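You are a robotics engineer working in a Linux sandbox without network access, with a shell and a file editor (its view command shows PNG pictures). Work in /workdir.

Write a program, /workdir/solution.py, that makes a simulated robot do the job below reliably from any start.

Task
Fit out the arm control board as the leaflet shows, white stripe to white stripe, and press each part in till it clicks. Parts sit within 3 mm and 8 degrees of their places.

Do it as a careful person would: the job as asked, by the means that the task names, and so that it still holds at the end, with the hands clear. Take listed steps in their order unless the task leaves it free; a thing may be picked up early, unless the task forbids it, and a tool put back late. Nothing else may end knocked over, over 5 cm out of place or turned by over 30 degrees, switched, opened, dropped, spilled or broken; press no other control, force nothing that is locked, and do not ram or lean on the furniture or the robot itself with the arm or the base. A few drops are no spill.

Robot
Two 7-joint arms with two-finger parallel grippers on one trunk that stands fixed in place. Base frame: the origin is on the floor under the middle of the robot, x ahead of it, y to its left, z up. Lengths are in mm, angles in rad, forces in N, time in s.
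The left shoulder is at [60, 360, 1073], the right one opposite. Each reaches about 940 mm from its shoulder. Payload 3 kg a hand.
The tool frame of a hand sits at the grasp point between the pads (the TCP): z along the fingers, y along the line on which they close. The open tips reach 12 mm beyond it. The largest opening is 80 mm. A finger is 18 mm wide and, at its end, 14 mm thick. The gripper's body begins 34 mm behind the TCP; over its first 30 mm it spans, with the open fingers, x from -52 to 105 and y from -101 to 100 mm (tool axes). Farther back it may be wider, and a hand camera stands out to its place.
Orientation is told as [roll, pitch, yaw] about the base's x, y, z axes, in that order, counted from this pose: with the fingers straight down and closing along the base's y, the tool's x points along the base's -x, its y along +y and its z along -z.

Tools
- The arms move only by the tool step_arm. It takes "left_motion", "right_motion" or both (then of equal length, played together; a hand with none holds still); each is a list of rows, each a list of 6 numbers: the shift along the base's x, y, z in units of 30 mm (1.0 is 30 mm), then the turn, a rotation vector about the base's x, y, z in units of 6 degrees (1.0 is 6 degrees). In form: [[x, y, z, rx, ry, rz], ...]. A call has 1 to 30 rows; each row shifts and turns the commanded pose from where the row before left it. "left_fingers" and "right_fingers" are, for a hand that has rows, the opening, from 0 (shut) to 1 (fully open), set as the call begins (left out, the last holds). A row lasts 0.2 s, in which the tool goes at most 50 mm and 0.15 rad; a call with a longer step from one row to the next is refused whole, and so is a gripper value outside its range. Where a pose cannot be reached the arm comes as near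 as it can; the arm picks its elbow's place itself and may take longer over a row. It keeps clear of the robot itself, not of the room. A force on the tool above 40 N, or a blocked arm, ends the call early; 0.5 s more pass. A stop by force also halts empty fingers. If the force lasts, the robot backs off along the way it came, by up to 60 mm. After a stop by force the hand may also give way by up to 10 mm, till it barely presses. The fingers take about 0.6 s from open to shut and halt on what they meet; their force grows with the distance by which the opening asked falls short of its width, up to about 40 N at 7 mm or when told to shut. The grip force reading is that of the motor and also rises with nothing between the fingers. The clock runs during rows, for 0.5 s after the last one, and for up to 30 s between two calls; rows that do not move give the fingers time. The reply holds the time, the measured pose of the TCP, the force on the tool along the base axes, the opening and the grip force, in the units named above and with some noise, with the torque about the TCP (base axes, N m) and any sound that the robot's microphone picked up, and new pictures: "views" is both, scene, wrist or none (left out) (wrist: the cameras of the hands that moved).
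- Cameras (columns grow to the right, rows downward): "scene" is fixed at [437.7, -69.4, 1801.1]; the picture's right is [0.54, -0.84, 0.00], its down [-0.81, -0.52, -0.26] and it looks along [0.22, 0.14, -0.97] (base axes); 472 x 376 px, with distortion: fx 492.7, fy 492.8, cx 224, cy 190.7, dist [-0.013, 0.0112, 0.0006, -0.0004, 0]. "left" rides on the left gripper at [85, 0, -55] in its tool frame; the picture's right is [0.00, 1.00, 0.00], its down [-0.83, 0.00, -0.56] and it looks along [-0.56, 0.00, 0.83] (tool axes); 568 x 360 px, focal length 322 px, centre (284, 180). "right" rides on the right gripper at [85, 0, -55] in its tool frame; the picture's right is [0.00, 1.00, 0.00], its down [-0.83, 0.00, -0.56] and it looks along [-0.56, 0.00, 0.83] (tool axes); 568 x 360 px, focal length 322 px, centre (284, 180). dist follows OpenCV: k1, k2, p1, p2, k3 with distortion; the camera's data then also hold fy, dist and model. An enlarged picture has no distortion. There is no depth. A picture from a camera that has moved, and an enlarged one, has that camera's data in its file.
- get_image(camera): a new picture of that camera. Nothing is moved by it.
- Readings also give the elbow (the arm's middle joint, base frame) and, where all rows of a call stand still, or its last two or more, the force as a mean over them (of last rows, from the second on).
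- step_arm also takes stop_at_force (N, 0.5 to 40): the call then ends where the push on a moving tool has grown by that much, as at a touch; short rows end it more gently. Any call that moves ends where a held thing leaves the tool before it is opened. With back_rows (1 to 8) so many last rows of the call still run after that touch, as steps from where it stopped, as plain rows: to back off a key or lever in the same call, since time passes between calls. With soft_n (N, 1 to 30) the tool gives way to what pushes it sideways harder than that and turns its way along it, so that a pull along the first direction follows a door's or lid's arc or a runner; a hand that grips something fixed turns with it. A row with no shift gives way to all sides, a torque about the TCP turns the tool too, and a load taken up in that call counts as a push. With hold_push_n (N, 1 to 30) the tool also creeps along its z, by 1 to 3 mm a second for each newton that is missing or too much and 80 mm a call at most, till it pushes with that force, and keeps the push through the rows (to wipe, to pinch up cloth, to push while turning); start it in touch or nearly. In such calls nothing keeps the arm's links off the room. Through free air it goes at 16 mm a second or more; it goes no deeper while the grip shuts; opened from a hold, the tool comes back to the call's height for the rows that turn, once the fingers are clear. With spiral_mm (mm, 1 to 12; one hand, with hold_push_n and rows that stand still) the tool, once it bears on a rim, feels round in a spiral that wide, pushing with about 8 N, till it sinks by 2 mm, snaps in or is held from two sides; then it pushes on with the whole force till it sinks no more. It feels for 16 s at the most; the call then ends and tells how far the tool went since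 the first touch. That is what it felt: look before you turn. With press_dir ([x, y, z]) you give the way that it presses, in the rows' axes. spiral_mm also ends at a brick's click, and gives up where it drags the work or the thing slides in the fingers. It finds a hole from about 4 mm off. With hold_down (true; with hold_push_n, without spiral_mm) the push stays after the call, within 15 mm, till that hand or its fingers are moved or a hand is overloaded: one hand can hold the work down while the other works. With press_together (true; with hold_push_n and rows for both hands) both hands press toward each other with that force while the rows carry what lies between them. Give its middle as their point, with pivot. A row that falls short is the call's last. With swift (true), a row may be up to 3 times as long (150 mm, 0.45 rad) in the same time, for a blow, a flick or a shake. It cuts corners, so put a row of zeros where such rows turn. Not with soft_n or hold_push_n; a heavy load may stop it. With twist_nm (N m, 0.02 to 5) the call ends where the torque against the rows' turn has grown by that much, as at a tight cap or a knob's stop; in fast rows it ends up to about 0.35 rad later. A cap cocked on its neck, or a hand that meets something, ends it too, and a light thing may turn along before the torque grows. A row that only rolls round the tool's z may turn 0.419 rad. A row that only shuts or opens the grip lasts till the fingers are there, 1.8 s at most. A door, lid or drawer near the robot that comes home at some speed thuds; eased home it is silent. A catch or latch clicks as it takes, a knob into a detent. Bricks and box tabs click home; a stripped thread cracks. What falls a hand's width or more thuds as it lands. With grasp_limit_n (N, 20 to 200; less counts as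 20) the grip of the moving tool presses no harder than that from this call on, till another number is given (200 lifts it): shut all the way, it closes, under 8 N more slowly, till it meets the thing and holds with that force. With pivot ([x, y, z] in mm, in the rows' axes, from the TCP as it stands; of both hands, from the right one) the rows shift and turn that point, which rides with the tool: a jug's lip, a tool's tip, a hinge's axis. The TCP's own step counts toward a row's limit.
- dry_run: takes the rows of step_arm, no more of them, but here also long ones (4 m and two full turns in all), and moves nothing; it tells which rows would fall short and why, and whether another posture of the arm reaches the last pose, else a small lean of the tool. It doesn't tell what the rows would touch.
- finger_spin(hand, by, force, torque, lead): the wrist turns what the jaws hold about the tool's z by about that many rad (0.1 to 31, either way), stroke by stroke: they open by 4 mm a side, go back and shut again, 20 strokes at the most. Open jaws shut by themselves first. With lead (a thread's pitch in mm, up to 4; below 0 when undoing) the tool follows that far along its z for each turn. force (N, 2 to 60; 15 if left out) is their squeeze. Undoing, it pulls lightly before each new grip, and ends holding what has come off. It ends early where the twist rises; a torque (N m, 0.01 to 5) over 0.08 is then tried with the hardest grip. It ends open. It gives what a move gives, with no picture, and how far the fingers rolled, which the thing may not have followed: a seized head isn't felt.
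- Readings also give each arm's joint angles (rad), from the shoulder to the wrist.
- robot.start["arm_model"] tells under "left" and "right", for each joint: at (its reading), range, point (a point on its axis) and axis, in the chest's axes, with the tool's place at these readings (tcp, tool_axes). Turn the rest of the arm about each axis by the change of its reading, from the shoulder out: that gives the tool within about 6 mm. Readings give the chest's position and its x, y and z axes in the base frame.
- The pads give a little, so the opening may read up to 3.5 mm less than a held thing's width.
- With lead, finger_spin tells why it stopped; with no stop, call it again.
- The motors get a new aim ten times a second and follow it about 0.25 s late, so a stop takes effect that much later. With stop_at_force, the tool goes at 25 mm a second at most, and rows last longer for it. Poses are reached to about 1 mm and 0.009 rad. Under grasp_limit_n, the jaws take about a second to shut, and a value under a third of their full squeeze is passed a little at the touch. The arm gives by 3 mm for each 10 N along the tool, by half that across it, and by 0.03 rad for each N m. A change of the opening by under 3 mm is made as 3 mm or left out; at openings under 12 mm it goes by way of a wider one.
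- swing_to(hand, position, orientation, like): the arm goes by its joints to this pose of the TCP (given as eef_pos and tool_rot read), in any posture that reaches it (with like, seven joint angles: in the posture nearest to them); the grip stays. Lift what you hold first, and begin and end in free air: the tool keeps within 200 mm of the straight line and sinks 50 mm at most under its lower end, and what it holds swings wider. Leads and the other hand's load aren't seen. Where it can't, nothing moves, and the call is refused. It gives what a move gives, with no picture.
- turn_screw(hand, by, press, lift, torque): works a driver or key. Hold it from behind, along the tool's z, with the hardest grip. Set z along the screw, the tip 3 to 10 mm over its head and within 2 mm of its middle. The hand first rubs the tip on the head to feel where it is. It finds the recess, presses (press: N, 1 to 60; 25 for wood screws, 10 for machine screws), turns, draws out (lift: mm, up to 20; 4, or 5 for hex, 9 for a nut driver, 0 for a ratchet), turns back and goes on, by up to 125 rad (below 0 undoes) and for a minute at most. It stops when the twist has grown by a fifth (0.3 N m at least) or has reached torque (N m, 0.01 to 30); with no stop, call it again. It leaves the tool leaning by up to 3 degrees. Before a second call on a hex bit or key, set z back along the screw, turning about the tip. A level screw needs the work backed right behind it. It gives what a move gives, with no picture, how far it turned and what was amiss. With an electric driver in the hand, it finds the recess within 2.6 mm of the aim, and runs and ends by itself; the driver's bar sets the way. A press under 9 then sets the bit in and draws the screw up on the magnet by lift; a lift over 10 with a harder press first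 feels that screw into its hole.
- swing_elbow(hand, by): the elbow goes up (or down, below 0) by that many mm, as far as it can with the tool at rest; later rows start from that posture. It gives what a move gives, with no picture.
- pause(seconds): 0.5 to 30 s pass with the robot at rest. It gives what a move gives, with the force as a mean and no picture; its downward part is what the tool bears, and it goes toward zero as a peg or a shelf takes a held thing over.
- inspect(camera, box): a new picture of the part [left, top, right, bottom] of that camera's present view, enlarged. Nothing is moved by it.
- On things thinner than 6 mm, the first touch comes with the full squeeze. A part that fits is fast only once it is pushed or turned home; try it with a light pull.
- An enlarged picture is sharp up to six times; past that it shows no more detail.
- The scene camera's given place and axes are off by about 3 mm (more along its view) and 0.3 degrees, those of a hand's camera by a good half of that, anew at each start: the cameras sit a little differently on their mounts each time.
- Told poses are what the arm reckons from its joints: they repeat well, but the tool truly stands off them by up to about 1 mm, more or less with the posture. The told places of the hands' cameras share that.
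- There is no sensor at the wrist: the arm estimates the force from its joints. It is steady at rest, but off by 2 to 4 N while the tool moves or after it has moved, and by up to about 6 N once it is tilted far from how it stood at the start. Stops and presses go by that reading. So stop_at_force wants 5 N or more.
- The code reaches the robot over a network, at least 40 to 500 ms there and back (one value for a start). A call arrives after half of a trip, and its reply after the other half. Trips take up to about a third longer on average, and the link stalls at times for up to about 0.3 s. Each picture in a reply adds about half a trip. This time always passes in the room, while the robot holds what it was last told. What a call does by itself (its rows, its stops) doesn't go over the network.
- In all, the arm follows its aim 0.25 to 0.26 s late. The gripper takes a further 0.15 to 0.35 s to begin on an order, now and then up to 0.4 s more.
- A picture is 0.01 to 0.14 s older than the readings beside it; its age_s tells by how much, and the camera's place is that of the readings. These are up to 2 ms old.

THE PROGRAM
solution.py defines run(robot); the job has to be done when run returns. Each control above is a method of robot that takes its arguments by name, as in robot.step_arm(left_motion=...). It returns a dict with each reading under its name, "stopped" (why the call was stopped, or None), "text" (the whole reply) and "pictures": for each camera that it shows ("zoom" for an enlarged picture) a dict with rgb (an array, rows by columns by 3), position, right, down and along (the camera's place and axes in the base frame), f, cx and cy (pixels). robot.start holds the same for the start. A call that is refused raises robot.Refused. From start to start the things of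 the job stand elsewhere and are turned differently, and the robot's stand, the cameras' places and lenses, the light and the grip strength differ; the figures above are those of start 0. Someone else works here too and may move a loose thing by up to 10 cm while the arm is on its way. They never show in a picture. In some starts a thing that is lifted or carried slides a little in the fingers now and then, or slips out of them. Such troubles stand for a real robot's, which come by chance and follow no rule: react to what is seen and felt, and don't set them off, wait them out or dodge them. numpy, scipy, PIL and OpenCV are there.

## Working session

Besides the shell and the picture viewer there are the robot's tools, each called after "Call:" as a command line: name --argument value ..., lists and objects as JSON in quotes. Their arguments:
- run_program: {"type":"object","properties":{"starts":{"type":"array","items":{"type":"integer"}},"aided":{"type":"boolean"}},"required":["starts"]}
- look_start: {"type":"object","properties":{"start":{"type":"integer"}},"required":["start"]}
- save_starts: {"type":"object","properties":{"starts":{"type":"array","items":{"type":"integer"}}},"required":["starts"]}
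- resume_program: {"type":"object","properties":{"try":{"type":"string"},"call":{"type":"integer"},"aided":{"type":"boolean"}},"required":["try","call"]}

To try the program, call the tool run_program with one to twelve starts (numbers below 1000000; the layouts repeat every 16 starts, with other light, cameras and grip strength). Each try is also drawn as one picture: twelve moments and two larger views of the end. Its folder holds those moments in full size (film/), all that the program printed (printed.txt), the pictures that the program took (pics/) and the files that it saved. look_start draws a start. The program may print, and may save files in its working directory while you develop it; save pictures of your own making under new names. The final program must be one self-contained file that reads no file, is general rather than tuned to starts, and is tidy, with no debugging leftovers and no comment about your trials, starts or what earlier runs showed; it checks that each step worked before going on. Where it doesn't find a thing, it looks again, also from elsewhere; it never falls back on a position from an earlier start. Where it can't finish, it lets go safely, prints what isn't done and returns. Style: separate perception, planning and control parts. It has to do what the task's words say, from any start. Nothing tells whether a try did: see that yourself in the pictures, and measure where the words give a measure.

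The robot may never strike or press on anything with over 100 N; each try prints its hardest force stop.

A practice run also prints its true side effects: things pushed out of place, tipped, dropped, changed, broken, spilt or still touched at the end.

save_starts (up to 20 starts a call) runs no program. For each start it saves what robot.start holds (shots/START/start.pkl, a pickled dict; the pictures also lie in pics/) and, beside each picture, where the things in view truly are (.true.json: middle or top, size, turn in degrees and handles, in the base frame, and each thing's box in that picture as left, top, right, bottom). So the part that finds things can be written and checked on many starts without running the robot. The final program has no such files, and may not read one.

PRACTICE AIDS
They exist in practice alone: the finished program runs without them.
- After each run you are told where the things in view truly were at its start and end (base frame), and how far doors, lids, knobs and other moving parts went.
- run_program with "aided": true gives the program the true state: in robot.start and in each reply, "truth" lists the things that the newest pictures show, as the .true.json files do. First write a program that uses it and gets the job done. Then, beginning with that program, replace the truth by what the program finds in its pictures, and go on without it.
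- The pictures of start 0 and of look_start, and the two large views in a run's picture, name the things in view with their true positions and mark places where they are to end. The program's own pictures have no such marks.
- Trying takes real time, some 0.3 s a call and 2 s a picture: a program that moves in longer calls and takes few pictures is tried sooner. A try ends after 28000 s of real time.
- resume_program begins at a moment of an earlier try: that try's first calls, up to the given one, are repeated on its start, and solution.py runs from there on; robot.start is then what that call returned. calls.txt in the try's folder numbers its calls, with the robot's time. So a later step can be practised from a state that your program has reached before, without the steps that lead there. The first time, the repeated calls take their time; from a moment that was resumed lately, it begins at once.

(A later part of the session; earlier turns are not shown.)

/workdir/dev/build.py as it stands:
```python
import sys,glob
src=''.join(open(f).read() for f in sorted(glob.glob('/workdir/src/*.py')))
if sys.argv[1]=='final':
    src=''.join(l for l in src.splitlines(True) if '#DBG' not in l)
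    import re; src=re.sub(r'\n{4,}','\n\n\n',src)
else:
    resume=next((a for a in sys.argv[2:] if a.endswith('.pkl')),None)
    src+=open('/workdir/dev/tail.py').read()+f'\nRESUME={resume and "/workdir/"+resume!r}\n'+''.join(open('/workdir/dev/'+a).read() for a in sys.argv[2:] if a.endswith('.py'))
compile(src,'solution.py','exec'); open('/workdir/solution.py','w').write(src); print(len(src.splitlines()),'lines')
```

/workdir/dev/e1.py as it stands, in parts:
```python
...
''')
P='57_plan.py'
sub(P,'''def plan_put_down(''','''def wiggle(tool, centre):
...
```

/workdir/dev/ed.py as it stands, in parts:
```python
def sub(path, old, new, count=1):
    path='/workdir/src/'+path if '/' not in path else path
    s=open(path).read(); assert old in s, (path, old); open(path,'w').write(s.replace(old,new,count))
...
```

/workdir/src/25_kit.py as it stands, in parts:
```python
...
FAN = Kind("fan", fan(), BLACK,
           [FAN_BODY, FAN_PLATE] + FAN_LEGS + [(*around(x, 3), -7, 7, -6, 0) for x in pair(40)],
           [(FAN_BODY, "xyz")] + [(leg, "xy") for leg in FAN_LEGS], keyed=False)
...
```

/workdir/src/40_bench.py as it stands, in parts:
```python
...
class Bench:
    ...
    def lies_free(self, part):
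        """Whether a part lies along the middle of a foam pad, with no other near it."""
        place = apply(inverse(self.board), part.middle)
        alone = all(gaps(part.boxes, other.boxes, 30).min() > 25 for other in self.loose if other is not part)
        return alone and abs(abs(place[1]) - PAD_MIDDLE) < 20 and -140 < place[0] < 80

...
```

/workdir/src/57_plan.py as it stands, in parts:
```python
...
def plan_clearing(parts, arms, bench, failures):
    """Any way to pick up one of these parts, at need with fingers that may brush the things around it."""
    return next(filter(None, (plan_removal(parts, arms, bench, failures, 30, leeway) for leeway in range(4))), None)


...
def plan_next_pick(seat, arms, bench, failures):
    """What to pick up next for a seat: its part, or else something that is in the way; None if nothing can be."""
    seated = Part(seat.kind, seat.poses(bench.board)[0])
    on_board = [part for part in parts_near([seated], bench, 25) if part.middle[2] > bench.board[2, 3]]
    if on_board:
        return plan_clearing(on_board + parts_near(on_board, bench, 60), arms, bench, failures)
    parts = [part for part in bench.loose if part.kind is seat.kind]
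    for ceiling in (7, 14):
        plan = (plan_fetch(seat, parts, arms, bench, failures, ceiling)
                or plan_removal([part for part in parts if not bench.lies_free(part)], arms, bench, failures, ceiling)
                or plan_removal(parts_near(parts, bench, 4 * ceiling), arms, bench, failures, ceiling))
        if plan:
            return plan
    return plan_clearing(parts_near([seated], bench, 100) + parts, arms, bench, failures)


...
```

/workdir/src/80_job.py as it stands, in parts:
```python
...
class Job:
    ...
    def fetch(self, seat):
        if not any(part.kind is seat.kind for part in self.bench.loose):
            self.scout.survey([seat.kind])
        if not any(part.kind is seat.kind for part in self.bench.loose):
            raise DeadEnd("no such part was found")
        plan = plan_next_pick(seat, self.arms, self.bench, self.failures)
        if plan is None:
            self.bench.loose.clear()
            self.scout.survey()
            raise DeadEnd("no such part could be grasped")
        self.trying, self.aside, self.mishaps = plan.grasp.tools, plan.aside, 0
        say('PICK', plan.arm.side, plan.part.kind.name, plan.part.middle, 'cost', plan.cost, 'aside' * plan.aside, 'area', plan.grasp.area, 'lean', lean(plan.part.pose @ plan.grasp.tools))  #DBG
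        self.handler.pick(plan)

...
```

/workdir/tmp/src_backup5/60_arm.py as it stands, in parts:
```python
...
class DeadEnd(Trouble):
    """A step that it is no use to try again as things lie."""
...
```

```bash
cd /workdir/dev; python - <<'E'
from ed import sub
sub('57_plan.py','''    parts = [part for part in bench.loose if part.kind is seat.kind]
    for ceiling in (7, 14):''','''    parts = [part for part in bench.loose if part.kind is seat.kind]
    if not parts:
        covers = [part for part in bench.loose if part.kind is FAN and not bench.lies_free(part)]
        return plan_clearing(covers, arms, bench, failures)
    for ceiling in (7, 14):''')
sub('57_plan.py','''its part, or else something that is in the way; None if nothing can be."""''','''its part, or what blocks or may hide it; None if nothing can be."""''')
sub('80_job.py','''        if not any(part.kind is seat.kind for part in self.bench.loose):
            raise DeadEnd("no such part was found")
''','')
sub('80_job.py','''"no such part could be grasped"''','''"no such part could be found and grasped"''')
E
cd ..; sed -n '/^def plan_next_pick/,/^def plan_lift/p' src/57_plan.py; sed -n '/def fetch/,/def finish/p' src/80_job.py; python dev/build.py dev stop1.py runs/031_start50/ck/1302.pkl; sed -n '1300,1304p' runs/031_start50/calls.txt
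```

```text
def plan_next_pick(seat, arms, bench, failures):
    """What to pick up next for a seat: its part, or what blocks or may hide it; None if nothing can be."""
    seated = Part(seat.kind, seat.poses(bench.board)[0])
    on_board = [part for part in parts_near([seated], bench, 25) if part.middle[2] > bench.board[2, 3]]
    if on_board:
        return plan_clearing(on_board + parts_near(on_board, bench, 60), arms, bench, failures)
    parts = [part for part in bench.loose if part.kind is seat.kind]
    if not parts:
        covers = [part for part in bench.loose if part.kind is FAN and not bench.lies_free(part)]
        return plan_clearing(covers, arms, bench, failures)
    for ceiling in (7, 14):
        plan = (plan_fetch(seat, parts, arms, bench, failures, ceiling)
                or plan_removal([part for part in parts if not bench.lies_free(part)], arms, bench, failures, ceiling)
                or plan_removal(parts_near(parts, bench, 4 * ceiling), arms, bench, failures, ceiling))
        if plan:
            return plan
    return plan_clearing(parts_near([seated], bench, 100) + parts, arms, bench, failures)


def plan_lift(arm, obstacles):
    def fetch(self, seat):
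        if not any(part.kind is seat.kind for part in self.bench.loose):
            self.scout.survey([seat.kind])
        plan = plan_next_pick(seat, self.arms, self.bench, self.failures)
        if plan is None:
            self.bench.loose.clear()
            self.scout.survey()
            raise DeadEnd("no such part could be found and grasped")
        self.trying, self.aside, self.mishaps = plan.grasp.tools, plan.aside, 0
        say('PICK', plan.arm.side, plan.part.kind.name, plan.part.middle, 'cost', plan.cost, 'aside' * plan.aside, 'area', plan.grasp.area, 'lean', lean(plan.part.pose @ plan.grasp.tools))  #DBG
        self.handler.pick(plan)

    def finish(self):
2599 lines
1300 2347.0 s dry_run
1301 2349.6 s step_arm
1302 2349.9 s inspect
1303 2354.1 s dry_run
1304 2357.3 s step_arm
```

Call:
resume_program --try "031_start50" --call 1302 --aided true

```text
start 50: the program ran to its end; ended at 2487 s after 69 calls; force stops 0; side effects: none; picture: runs/036_start50/film.png
truly, at the start (base frame, mm): stepper driver middle [400.0, 222.0, 750.0], turned -10.0 degrees; motor plug middle [617.0, 373.0, 745.0], turned -175.0 degrees; stepper driver middle [504.0, 318.0, 750.0], turned -82.0 degrees; motor plug middle [393.0, 303.0, 747.0], turned -174.0 degrees; stepper driver middle [662.0, 171.0, 752.0], turned 94.0 degrees; motor plug middle [382.0, 77.0, 747.0], turned -128.0 degrees; stepper driver middle [568.0, 329.0, 750.0], turned -19.0 degrees; motor plug middle [642.0, 308.0, 747.0], turned 4.0 degrees; arming plug middle [587.0, -95.0, 751.0], turned 47.0 degrees; blade fuse middle [476.0, 105.0, 744.0], turned -73.0 degrees; blade fuse middle [396.0, -199.0, 744.0], turned 32.0 degrees; plug-in relay middle [570.0,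 -244.0, 750.0], turned 32.0 degrees; plug-in relay middle [509.0, 4.0, 758.0], turned 99.0 degrees; processor module middle [720.0, -16.0, 750.0], turned -154.0 degrees; network module middle [466.0, -63.0, 750.0], turned 43.0 degrees; cooling fan middle [375.0, -102.0, 762.0], turned -120.0 degrees
truly, at the end (base frame, mm): stepper driver middle [609.0, 113.0, 774.0], turned -90.0 degrees; motor plug middle [649.0, 113.0, 773.0], turned -90.0 degrees; stepper driver middle [609.0, -7.0, 774.0], turned -90.0 degrees; stepper driver middle [609.0, 33.0, 774.0], turned -90.0 degrees; motor plug middle [649.0, 73.0, 773.0], turned -90.0 degrees; stepper driver middle [609.0, 73.0, 774.0], turned -90.0 degrees; motor plug middle [649.0, 33.0, 773.0], turned -90.0 degrees; arming plug middle [481.0, -163.0, 761.0], turned 48.0 degrees; blade fuse middle [615.0, -48.0, 772.0], turned 90.0 degrees; blade fuse middle [583.0, -49.0, 772.0], turned -90.0 degrees; plug-in relay middle [551.0, -17.0, 773.0], turned 90.0 degrees; processor module middle [555.0, 113.0, 770.0], turned -90.0 degrees; network module middle [551.0, 68.0, 770.0], turned -90.0 degrees; cooling fan middle [375.0, -102.0, 762.0], turned -120.0 degrees; lower carrier middle [606.0, -645.0, 801.0], turned -90.0 degrees; orange roller middle [490.0, -692.0, 759.0], turned 0.0 degrees
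```

```bash
cd /workdir; cut -c1-190 runs/036_start50/log.txt | head -30; cat dev/dropper.py
```

```text
[0 0s] restored /workdir/runs/031_start50/ck/1302.pkl
[0 3s] PICK left 15 A fuse [589.1 -21.2 764.6] cost 2.56 aside area 30.00 lean 0.00
[4 11s] confirm 1 15 A fuse [589.6 -20.5 765.1] sc 1076 sup 0.70 like 0.86 riv 0.00 moved [0.5 0.7 0.5] 1deg | true blade fu [0.6 0.5 1.1] tilt 91/90
[6 15s] approach left 1.19 [ 1.   0.4 -2.2] [inf inf 6.7 2.9 2.6]
[7 17s] closed 12.30 width 24.22 [ 0.   0.6 -1.9]
[9 20s] examine 1 15 A fuse [586.9 -20.1 809.5] sc 527 sup 0.48 like 0.65 riv 0.00 moved [-2.4  0.7 -2.3] 24deg | true blade fu [ 3.9  0.9 -2.5] tilt 85/86
[9 20s] PUT DOWN left
[15 29s] clings 1 15 A fuse [ 579.  -163.9  806.7] sc -1054 sup 0.03 like 0.01 riv -1066.12 moved [-1.2  4.2  1.5] 170deg | true blade fu [ 2.   5.1 48.7] tilt 81/90
[21 36s] inspect 2 15 A fuse [ 577.3 -168.8  759.2] sc 2280 sup 0.70 like 0.85 riv 0.74  | true blade fu [0.3 0.2 1.2] tilt 90/90
[21 38s] PICK right 15 A fuse [ 577.3 -168.8  759.5] cost 2.79  area 21.36 lean 0.77
[27 47s] confirm 1 15 A fuse [ 577.3 -168.6  759.1] sc 1172 sup 0.73 like 0.86 riv 0.00 moved [-0.1  0.2 -0.4] 1deg | true blade fu [0.3 0.4 1.1] tilt 91/90
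[29 50s] approach left 0.81 [ 0.8 -0.2 -0.5] [inf inf 1.  1.5 2. ]
[30 51s] closed 18.00 width 19.00 [ 0.6 -0.1 -0.3]
[32 55s] examine 1 15 A fuse [ 577.6 -169.   804.9] sc 784 sup 0.73 like 0.83 riv 0.00 moved [ 0. -0.  0.] 1deg | true blade fu [ 0.6 -0.  -0.1] tilt 91/90
[32 56s] PASS right 1.16 [485.1  10.6 872.7]
[39 69s] examine 2 15 A fuse [486.4  14.2 875.6] sc 935 sup 0.69 like 0.76 riv 0.00 moved [-0.3  0.1  0.3] 1deg | true blade fu [0.4 0.2 0.6] tilt 67/66
[39 69s] takes 240 [1.] [53.5] planned 0.95 53.51
[44 77s] take left 1.32 closed 3.90 width 5.20 [ 1.1  0.4 -0.7] [-1.2  0.6 -1.4]
[46 80s] INSERT left 15 A fuse at (-12, -84) on the board
[48 84s] swing right [-1.4  0.2  0.8  2.1 -0.2  1.  -0.5] [ 519.7 -699.5 1010.5]
[49 85s] swung [-0.7  0.1  0.1  2.1 -0.   0.9 -0.6] [ 519.9 -700.  1010.1]
[55 94s] examine 2 15 A fuse [582.9 -48.  809.4] sc 318 sup 0.55 like 0.42 riv 0.00 moved [ 1.1  0.2 -0.4] 1deg | true blade fu [-0.1  0.   0.4] tilt 1/1
[55 94s] hover off [-0.2  0.7 27.4] 1.17
[59 102s] examine 2 15 A fuse [582.6 -48.3 782.2] sc 286 sup 0.53 like 0.37 riv -0.39 moved [-0.3  0.4  0.4] 1deg | true blade fu [-0.4 -0.3  1.2] tilt 1/0
[59 102s] hover off [-0.1  0.4  0.3] 1.01
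[63 111s]    push [ 0.  -0.4  5.1] [-4.9  2.7 12.3] 3.9
[64 113s]    wiggle [ 0.  -0.3  5.1] [-4.8  2.6 20.2]
[65 117s]   >> None | heard: snap
[65 117s]    push [-0.3  0.5 -0.3] [1.  2.3 7.8] 3.6
[66 118s]    eased [-0.2  0.4 -0.3] [ 1.4  1.  -0.2]

_insert0 = Handler.insert
_dropped = set()
def _insert(self, arm, seat, home):
    key = (seat.x, seat.y)
    if key not in _dropped:
        _dropped.add(key)
        rng = np.random.default_rng(int(abs(self.bench.board[0, 3] * 1e4)) + 1000 * len(_dropped))
        hard = seat.kind in (NETWORK, PROCESSOR, FAN)
        if hard or rng.uniform() < DROP_SHARE:
            arm.other.park()
            t = rng.uniform() ** 2
            station = apply(self.bench.board, (-70, 0, 110))
            at = shifted(home, CLEAR * UP); off = (station - at[:3, 3]) * t + np.r_[rng.normal(0, 8, 2), 3]
            at = shifted(at, off); at[:3, :3] = turn('z', rng.normal(0, 25) * (0.3 + t)) @ at[:3, :3]
            if arm.travel(at @ inverse(arm.held.pose)):
                arm.play(arm.aim[None], arm.opening + 16, rest=3)
                arm.move(backed(arm.aim, 25), 8)
                arm.shut()
                say('DROPPED', seat.kind.name, 'from', apply(inverse(self.bench.board), at[:3, 3]))
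                return False
    return _insert0(self, arm, seat, home)
Handler.insert = _insert
DROP_SHARE = 0.6
```

```bash
cd /workdir; python dev/build.py dev dropper.py
```

```text
2618 lines
```

Call:
run_program --starts '[54,55,56,57,58,62]' --aided true

```text
start 54: the program ran to its end; ended at 3185 s after 2039 calls; force stops 0; side effects: none; picture: runs/037_start54/film.png
truly, at the start (base frame, mm): stepper driver middle [697.0, 311.0, 750.0], turned -108.0 degrees; motor plug middle [546.0, 333.0, 747.0], turned -109.0 degrees; stepper driver middle [378.0, 304.0, 750.0], turned -119.0 degrees; motor plug middle [399.0, 247.0, 747.0], turned -65.0 degrees; stepper driver middle [501.0, 9.0, 754.0], turned 165.0 degrees; motor plug middle [465.0, -61.0, 747.0], turned 100.0 degrees; stepper driver middle [636.0, 340.0, 749.0], turned 33.0 degrees; motor plug middle [465.0, 129.0, 747.0], turned -160.0 degrees; arming plug middle [601.0, -95.0, 752.0], turned -98.0 degrees; blade fuse middle [706.0, 36.0, 744.0], turned -68.0 degrees; blade fuse middle [421.0, 143.0, 744.0], turned -45.0 degrees; plug-in relay middle [527.0, -93.0, 756.0], turned 19.0 degrees; plug-in relay middle [692.0, -244.0, 750.0], turned 24.0 degrees; processor module middle [479.0, -261.0, 750.0], turned -167.0 degrees; network module middle [401.0, -10.0, 750.0], turned 92.0 degrees; cooling fan middle [679.0, 158.0, 763.0], turned -18.0 degrees
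truly, at the end (base frame, mm): stepper driver middle [609.0, 113.0, 774.0], turned -90.0 degrees; motor plug middle [649.0, -7.0, 773.0], turned -90.0 degrees; stepper driver middle [609.0, -7.0, 774.0], turned -90.0 degrees; motor plug middle [649.0, 33.0, 773.0], turned -90.0 degrees; stepper driver middle [609.0, 33.0, 774.0], turned -90.0 degrees; motor plug middle [649.0, 113.0, 773.0], turned -90.0 degrees; stepper driver middle [609.0, 73.0, 774.0], turned -90.0 degrees; motor plug middle [649.0, 73.0, 773.0], turned -90.0 degrees; arming plug middle [650.0, -49.0, 778.0], turned -90.0 degrees; blade fuse middle [615.0, -49.0, 772.0], turned 90.0 degrees; blade fuse middle [583.0, -49.0, 772.0], turned -90.0 degrees; plug-in relay middle [551.0, 23.0, 773.0], turned -90.0 degrees; plug-in relay middle [551.0, -17.0, 774.0], turned -90.0 degrees; processor module middle [555.0, 113.0, 771.0], turned -90.0 degrees; network module middle [551.0, 68.0, 770.0], turned -90.0 degrees; cooling fan middle [609.0, 53.0, 783.0], turned -90.0 degrees
motor plug at (54, 78) on the board: the motor plug slipped from the fingers
motor plug at (54, 38) on the board: the motor plug slipped from the fingers
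motor plug at (54, -2) on the board: the motor plug slipped from the fingers
motor plug at (54, -42) on the board: the fingers did not close on the part
motor plug at (54, -42) on the board: the motor plug slipped from the fingers
purple stepper driver at (14, 78) on the board: the purple stepper driver slipped from the fingers
red stepper driver at (14, -2) on the board: the fingers did not close on the part
red stepper driver at (14, -2) on the board: the arm was stopped on its way
red stepper driver at (14, -2) on the board: the red stepper driver slipped from the fingers
red stepper driver at (14, -2) on the board: the arm was stopped on its way
red stepper driver at (14, -2) on the board: the red stepper driver slipped from the fingers
processor module at (-40, 78) on the board: the processor module slipped from the fingers
network module at (-44, 33) on the board: the network module slipped from the fingers
relay at (-44, -12) on the board: the relay slipped from the fingers
relay at (-44, -52) on the board: the relay slipped from the fingers
10 A fuse at (20, -84) on the board: the 10 A fuse slipped from the fingers
15 A fuse at (-12, -84) on the board: the 15 A fuse slipped from the fingers
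fan at (14, 18) on the board: the fan slipped from the fingers

start 55: the program ran to its end; ended at 2863 s after 1805 calls; force stops 1, the hardest at 40 N; side effects: none; picture: runs/037_start55/film.png
truly, at the start (base frame, mm): stepper driver middle [655.0, 215.0, 754.0], turned 88.0 degrees; motor plug middle [768.0, 345.0, 747.0], turned -64.0 degrees; stepper driver middle [452.0, 262.0, 750.0], turned -61.0 degrees; motor plug middle [524.0, 129.0, 747.0], turned 7.0 degrees; stepper driver middle [452.0, 185.0, 750.0], turned 76.0 degrees; motor plug middle [700.0, 217.0, 750.0], turned 180.0 degrees; stepper driver middle [597.0, 393.0, 748.0], turned 71.0 degrees; motor plug middle [561.0, 74.0, 755.0], turned -13.0 degrees; arming plug middle [588.0, -45.0, 751.0], turned -19.0 degrees; blade fuse middle [473.0, -197.0, 744.0], turned -157.0 degrees; blade fuse middle [764.0, 90.0, 744.0], turned -118.0 degrees; plug-in relay middle [542.0, 175.0, 751.0], turned 148.0 degrees; plug-in relay middle [687.0, -218.0, 749.0], turned 104.0 degrees; processor module middle [483.0, -21.0, 750.0], turned -93.0 degrees; network module middle [456.0, 32.0, 752.0], turned -169.0 degrees; cooling fan middle [432.0, -72.0, 762.0], turned 1.0 degrees
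truly, at the end (base frame, mm): stepper driver middle [659.0, 43.0, 774.0], turned -90.0 degrees; motor plug middle [699.0, 123.0, 773.0], turned -90.0 degrees; stepper driver middle [659.0, 163.0, 774.0], turned -90.0 degrees; motor plug middle [699.0, 84.0, 773.0], turned -90.0 degrees; stepper driver middle [659.0, 83.0, 774.0], turned -90.0 degrees; motor plug middle [699.0, 163.0, 773.0], turned -90.0 degrees; stepper driver middle [659.0, 123.0, 774.0], turned -90.0 degrees; motor plug middle [699.0, 43.0, 773.0], turned -90.0 degrees; arming plug middle [699.0, 1.0, 778.0], turned -90.0 degrees; blade fuse middle [665.0, 1.0, 772.0], turned 90.0 degrees; blade fuse middle [633.0, 2.0, 772.0], turned 90.0 degrees; plug-in relay middle [601.0, 73.0, 774.0], turned -90.0 degrees; plug-in relay middle [601.0, 33.0, 773.0], turned 90.0 degrees; processor module middle [605.0, 163.0, 771.0], turned -90.0 degrees; network module middle [601.0, 118.0, 770.0], turned -90.0 degrees; cooling fan middle [659.0, 103.0, 783.0], turned 90.0 degrees
motor plug at (54, 38) on the board: the motor plug slipped from the fingers
motor plug at (54, -2) on the board: the motor plug slipped from the fingers
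motor plug at (54, -42) on the board: the part could not be made out in the hand
motor plug at (54, -42) on the board: the motor plug slipped from the fingers
motor plug at (54, -42) on the board: the motor plug slipped from the fingers
red stepper driver at (14, -2) on the board: the red stepper driver slipped from the fingers
processor module at (-40, 78) on the board: the processor module slipped from the fingers
network module at (-44, 33) on the board: the fingers did not close on the part
network module at (-44, 33) on the board: the network module slipped from the fingers
network module at (-44, 33) on the board: the arm was stopped on its way
network module at (-44, 33) on the board: the network module slipped from the fingers
relay at (-44, -52) on the board: the relay slipped from the fingers
fan at (14, 18) on the board: the fan slipped from the fingers
arming plug at (54, -84) on the board: the arming plug slipped from the fingers

start 56: the program ran to its end; ended at 3270 s after 1999 calls; force stops 1, the hardest at 40 N; side effects: none; picture: runs/037_start56/film.png
truly, at the start (base frame, mm): stepper driver middle [655.0, 100.0, 750.0], turned 69.0 degrees; motor plug middle [424.0, 117.0, 747.0], turned 179.0 degrees; stepper driver middle [373.0, 120.0, 750.0], turned -11.0 degrees; motor plug middle [576.0, 260.0, 747.0], turned -137.0 degrees; stepper driver middle [466.0, -135.0, 758.0], turned -116.0 degrees; motor plug middle [478.0, 280.0, 747.0], turned -23.0 degrees; stepper driver middle [385.0, -116.0, 750.0], turned 17.0 degrees; motor plug middle [347.0, 13.0, 747.0], turned 38.0 degrees; arming plug middle [387.0, -295.0, 747.0], turned 8.0 degrees; blade fuse middle [676.0, -24.0, 744.0], turned 123.0 degrees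; blade fuse middle [465.0, 72.0, 752.0], turned 10.0 degrees; plug-in relay middle [644.0, 14.0, 750.0], turned 177.0 degrees; plug-in relay middle [379.0, 74.0, 750.0], turned 28.0 degrees; processor module middle [682.0, -292.0, 750.0], turned -65.0 degrees; network module middle [660.0, -48.0, 750.0], turned 9.0 degrees; cooling fan middle [455.0, -60.0, 766.0], turned 101.0 degrees
truly, at the end (base frame, mm): stepper driver middle [559.0, -57.0, 774.0], turned -90.0 degrees; motor plug middle [599.0, 23.0, 773.0], turned -90.0 degrees; stepper driver middle [559.0, 23.0, 774.0], turned -90.0 degrees; motor plug middle [599.0, -57.0, 773.0], turned -90.0 degrees; stepper driver middle [559.0, -17.0, 774.0], turned -90.0 degrees; motor plug middle [599.0, 64.0, 773.0], turned -90.0 degrees; stepper driver middle [559.0, 63.0, 774.0], turned -90.0 degrees; motor plug middle [599.0, -17.0, 773.0], turned -90.0 degrees; arming plug middle [599.0, -99.0, 778.0], turned -90.0 degrees; blade fuse middle [565.0, -99.0, 772.0], turned 90.0 degrees; blade fuse middle [533.0, -99.0, 772.0], turned 90.0 degrees; plug-in relay middle [501.0, -67.0, 773.0], turned 89.0 degrees; plug-in relay middle [501.0, -27.0, 774.0], turned -90.0 degrees; processor module middle [505.0, 63.0, 771.0], turned -90.0 degrees; network module middle [501.0, 18.0, 770.0], turned -90.0 degrees; cooling fan middle [559.0, 3.0, 783.0], turned 90.0 degrees
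motor plug at (54, 38) on the board: the motor plug slipped from the fingers
motor plug at (54, -2) on the board: the motor plug slipped from the fingers
motor plug at (54, -42) on the board: the motor plug slipped from the fingers
purple stepper driver at (14, 78) on the board: the purple stepper driver slipped from the fingers
purple stepper driver at (14, -42) on the board: the purple stepper driver slipped from the fingers
processor module at (-40, 78) on the board: the processor module slipped from the fingers
network module at (-44, 33) on the board: the network module slipped from the fingers
relay at (-44, -12) on the board: the fan slipped from the fingers
relay at (-44, -12) on the board: the relay slipped from the fingers
relay at (-44, -52) on the board: the relay slipped from the fingers
15 A fuse at (-12, -84) on the board: the 15 A fuse slipped from the fingers
fan at (14, 18) on the board: the fan slipped from the fingers
arming plug at (54, -84) on the board: the arming plug slipped from the fingers

start 57: the program ran to its end; ended at 3442 s after 1876 calls; force stops 0; side effects: none; picture: runs/037_start57/film.png
truly, at the start (base frame, mm): stepper driver middle [674.0, -19.0, 758.0], turned 10.0 degrees; motor plug middle [701.0, 40.0, 747.0], turned 163.0 degrees; stepper driver middle [643.0, 54.0, 758.0], turned 22.0 degrees; motor plug middle [737.0, 102.0, 746.0], turned 61.0 degrees; stepper driver middle [409.0, 47.0, 750.0], turned 121.0 degrees; motor plug middle [380.0, 148.0, 747.0], turned -28.0 degrees; stepper driver middle [381.0, 206.0, 750.0], turned -60.0 degrees; motor plug middle [404.0, -3.0, 747.0], turned -100.0 degrees; arming plug middle [388.0, -240.0, 747.0], turned 138.0 degrees; blade fuse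 middle [406.0, -294.0, 744.0], turned -27.0 degrees; blade fuse middle [623.0, -193.0, 749.0], turned 101.0 degrees; plug-in relay middle [568.0, -344.0, 750.0], turned 36.0 degrees; plug-in relay middle [430.0, -176.0, 750.0], turned -15.0 degrees; processor module middle [366.0, -131.0, 750.0], turned -52.0 degrees; network module middle [478.0, -362.0, 750.0], turned 10.0 degrees; cooling fan middle [488.0, -72.0, 760.0], turned -103.0 degrees
truly, at the end (base frame, mm): stepper driver middle [609.0, -27.0, 774.0], turned -90.0 degrees; motor plug middle [649.0, -106.0, 773.0], turned -90.0 degrees; stepper driver middle [609.0, -107.0, 774.0], turned -90.0 degrees; motor plug middle [649.0, -66.0, 773.0], turned -90.0 degrees; stepper driver middle [609.0, -67.0, 774.0], turned -90.0 degrees; motor plug middle [649.0, 13.0, 773.0], turned -90.0 degrees; stepper driver middle [609.0, 13.0, 774.0], turned -91.0 degrees; motor plug middle [649.0, -26.0, 773.0], turned -90.0 degrees; arming plug middle [388.0, -240.0, 747.0], turned 138.0 degrees; blade fuse middle [615.0, -149.0, 772.0], turned -90.0 degrees; blade fuse middle [623.0, -193.0, 749.0], turned 101.0 degrees; plug-in relay middle [551.0, -117.0, 773.0], turned 90.0 degrees; plug-in relay middle [551.0, -77.0, 774.0], turned 90.0 degrees; processor module middle [555.0, 13.0, 770.0], turned -90.0 degrees; network module middle [551.0, -32.0, 770.0], turned -91.0 degrees; cooling fan middle [488.0, -72.0, 760.0], turned -103.0 degrees
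motor plug at (54, -42) on the board: the motor plug slipped from the fingers
purple stepper driver at (14, 78) on the board: the purple stepper driver slipped from the fingers
purple stepper driver at (14, 78) on the board: the fingers did not close on the part
purple stepper driver at (14, 78) on the board: the fingers did not close on the part
purple stepper driver at (14, 38) on the board: the purple stepper driver slipped from the fingers
red stepper driver at (14, -2) on the board: the red stepper driver slipped from the fingers
purple stepper driver at (14, -42) on the board: the purple stepper driver slipped from the fingers
processor module at (-40, 78) on the board: the processor module slipped from the fingers
network module at (-44, 33) on the board: the network module slipped from the fingers
relay at (-44, -52) on the board: the relay slipped from the fingers
10 A fuse at (20, -84) on the board: the 10 A fuse slipped from the fingers
Not done: 15 A fuse at (-12, -84) on the board
Not done: fan at (14, 18) on the board
Not done: arming plug at (54, -84) on the board

start 58: the program ran to its end; ended at 3174 s after 2028 calls; force stops 0; side effects: none; picture: runs/037_start58/film.png
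truly, at the start (base frame, mm): stepper driver middle [623.0, 365.0, 750.0], turned -154.0 degrees; motor plug middle [360.0, 236.0, 747.0], turned 130.0 degrees; stepper driver middle [445.0, 132.0, 753.0], turned -168.0 degrees; motor plug middle [451.0, 385.0, 747.0], turned 154.0 degrees; stepper driver middle [658.0, 160.0, 750.0], turned 33.0 degrees; motor plug middle [356.0, 351.0, 747.0], turned 65.0 degrees; stepper driver middle [314.0, 278.0, 750.0], turned -141.0 degrees; motor plug middle [568.0, 382.0, 747.0], turned 50.0 degrees; arming plug middle [521.0, -41.0, 754.0], turned 140.0 degrees; blade fuse middle [417.0, -22.0, 744.0], turned 176.0 degrees; blade fuse middle [662.0, 36.0, 744.0], turned 159.0 degrees; plug-in relay middle [425.0, 24.0, 750.0], turned -51.0 degrees; plug-in relay middle [650.0, 90.0, 750.0], turned 81.0 degrees; processor module middle [324.0, -102.0, 750.0], turned -49.0 degrees; network module middle [322.0, 61.0, 750.0], turned 14.0 degrees; cooling fan middle [377.0, 148.0, 763.0], turned 12.0 degrees
truly, at the end (base frame, mm): stepper driver middle [559.0, 43.0, 774.0], turned -90.0 degrees; motor plug middle [599.0, 43.0, 773.0], turned -90.0 degrees; stepper driver middle [559.0, 163.0, 774.0], turned -90.0 degrees; motor plug middle [599.0, 123.0, 773.0], turned -90.0 degrees; stepper driver middle [559.0, 83.0, 774.0], turned -90.0 degrees; motor plug middle [599.0, 83.0, 773.0], turned -90.0 degrees; stepper driver middle [559.0, 123.0, 774.0], turned -90.0 degrees; motor plug middle [599.0, 163.0, 773.0], turned -90.0 degrees; arming plug middle [599.0, 1.0, 778.0], turned -90.0 degrees; blade fuse middle [565.0, 1.0, 772.0], turned 90.0 degrees; blade fuse middle [533.0, 1.0, 772.0], turned 90.0 degrees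; plug-in relay middle [501.0, 73.0, 774.0], turned 90.0 degrees; plug-in relay middle [501.0, 33.0, 774.0], turned -90.0 degrees; processor module middle [505.0, 163.0, 771.0], turned -90.0 degrees; network module middle [501.0, 118.0, 771.0], turned -90.0 degrees; cooling fan middle [559.0, 103.0, 783.0], turned 90.0 degrees
motor plug at (54, -2) on the board: the motor plug slipped from the fingers
motor plug at (54, -42) on the board: the motor plug slipped from the fingers
purple stepper driver at (14, 38) on the board: the purple stepper driver slipped from the fingers
red stepper driver at (14, -2) on the board: the red stepper driver slipped from the fingers
processor module at (-40, 78) on the board: the processor module slipped from the fingers
network module at (-44, 33) on the board: the network module slipped from the fingers
relay at (-44, -12) on the board: the relay slipped from the fingers
relay at (-44, -52) on the board: the relay slipped from the fingers
10 A fuse at (20, -84) on the board: the 10 A fuse slipped from the fingers
10 A fuse at (20, -84) on the board: the fingers did not close on the part
15 A fuse at (-12, -84) on the board: the 15 A fuse slipped from the fingers
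fan at (14, 18) on the board: the fan slipped from the fingers
arming plug at (54, -84) on the board: the arming plug slipped from the fingers

start 62: the program ran to its end; ended at 4051 s after 2448 calls; force stops 0; side effects: none; picture: runs/037_start62/film.png
truly, at the start (base frame, mm): stepper driver middle [694.0, -49.0, 750.0], turned 151.0 degrees; motor plug middle [699.0, -175.0, 747.0], turned 37.0 degrees; stepper driver middle [356.0, 105.0, 748.0], turned 146.0 degrees; motor plug middle [443.0, 178.0, 747.0], turned 73.0 degrees; stepper driver middle [717.0, 50.0, 750.0], turned -104.0 degrees; motor plug middle [627.0, 169.0, 747.0], turned 82.0 degrees; stepper driver middle [481.0, -63.0, 750.0], turned 91.0 degrees; motor plug middle [381.0, -175.0, 747.0], turned 140.0 degrees; arming plug middle [552.0, -245.0, 751.0], turned -14.0 degrees; blade fuse middle [443.0, -227.0, 744.0], turned 141.0 degrees; blade fuse middle [704.0, -411.0, 744.0], turned 164.0 degrees; plug-in relay middle [557.0, 15.0, 755.0], turned 177.0 degrees; plug-in relay middle [425.0, -18.0, 750.0], turned 165.0 degrees; processor module middle [658.0, -419.0, 750.0], turned 3.0 degrees; network module middle [477.0, -19.0, 750.0], turned -13.0 degrees; cooling fan middle [479.0, -205.0, 762.0], turned -123.0 degrees
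truly, at the end (base frame, mm): stepper driver middle [609.0, -157.0, 774.0], turned -90.0 degrees; motor plug middle [649.0, -117.0, 773.0], turned -90.0 degrees; stepper driver middle [609.0, -37.0, 774.0], turned -90.0 degrees; motor plug middle [649.0, -37.0, 773.0], turned -90.0 degrees; stepper driver middle [609.0, -117.0, 774.0], turned -90.0 degrees; motor plug middle [649.0, -157.0, 773.0], turned -90.0 degrees; stepper driver middle [609.0, -77.0, 774.0], turned -90.0 degrees; motor plug middle [649.0, -77.0, 773.0], turned -90.0 degrees; arming plug middle [649.0, -199.0, 778.0], turned -90.0 degrees; blade fuse middle [615.0, -199.0, 772.0], turned -90.0 degrees; blade fuse middle [583.0, -198.0, 772.0], turned 90.0 degrees; plug-in relay middle [551.0, -167.0, 773.0], turned 90.0 degrees; plug-in relay middle [551.0, -127.0, 774.0], turned -90.0 degrees; processor module middle [555.0, -37.0, 770.0], turned -90.0 degrees; network module middle [551.0, -82.0, 771.0], turned -90.0 degrees; cooling fan middle [609.0, -97.0, 783.0], turned 90.0 degrees
motor plug at (54, -42) on the board: the motor plug slipped from the fingers
purple stepper driver at (14, 78) on the board: the purple stepper driver slipped from the fingers
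purple stepper driver at (14, 38) on the board: the purple stepper driver slipped from the fingers
purple stepper driver at (14, 38) on the board: the arm was stopped on its way
purple stepper driver at (14, 38) on the board: the purple stepper driver slipped from the fingers
red stepper driver at (14, -2) on the board: the red stepper driver slipped from the fingers
processor module at (-40, 78) on the board: the processor module slipped from the fingers
network module at (-44, 33) on the board: the network module slipped from the fingers
relay at (-44, -12) on the board: the relay slipped from the fingers
10 A fuse at (20, -84) on the board: the 10 A fuse slipped from the fingers
15 A fuse at (-12, -84) on the board: the 15 A fuse slipped from the fingers
fan at (14, 18) on the board: the fan slipped from the fingers
```

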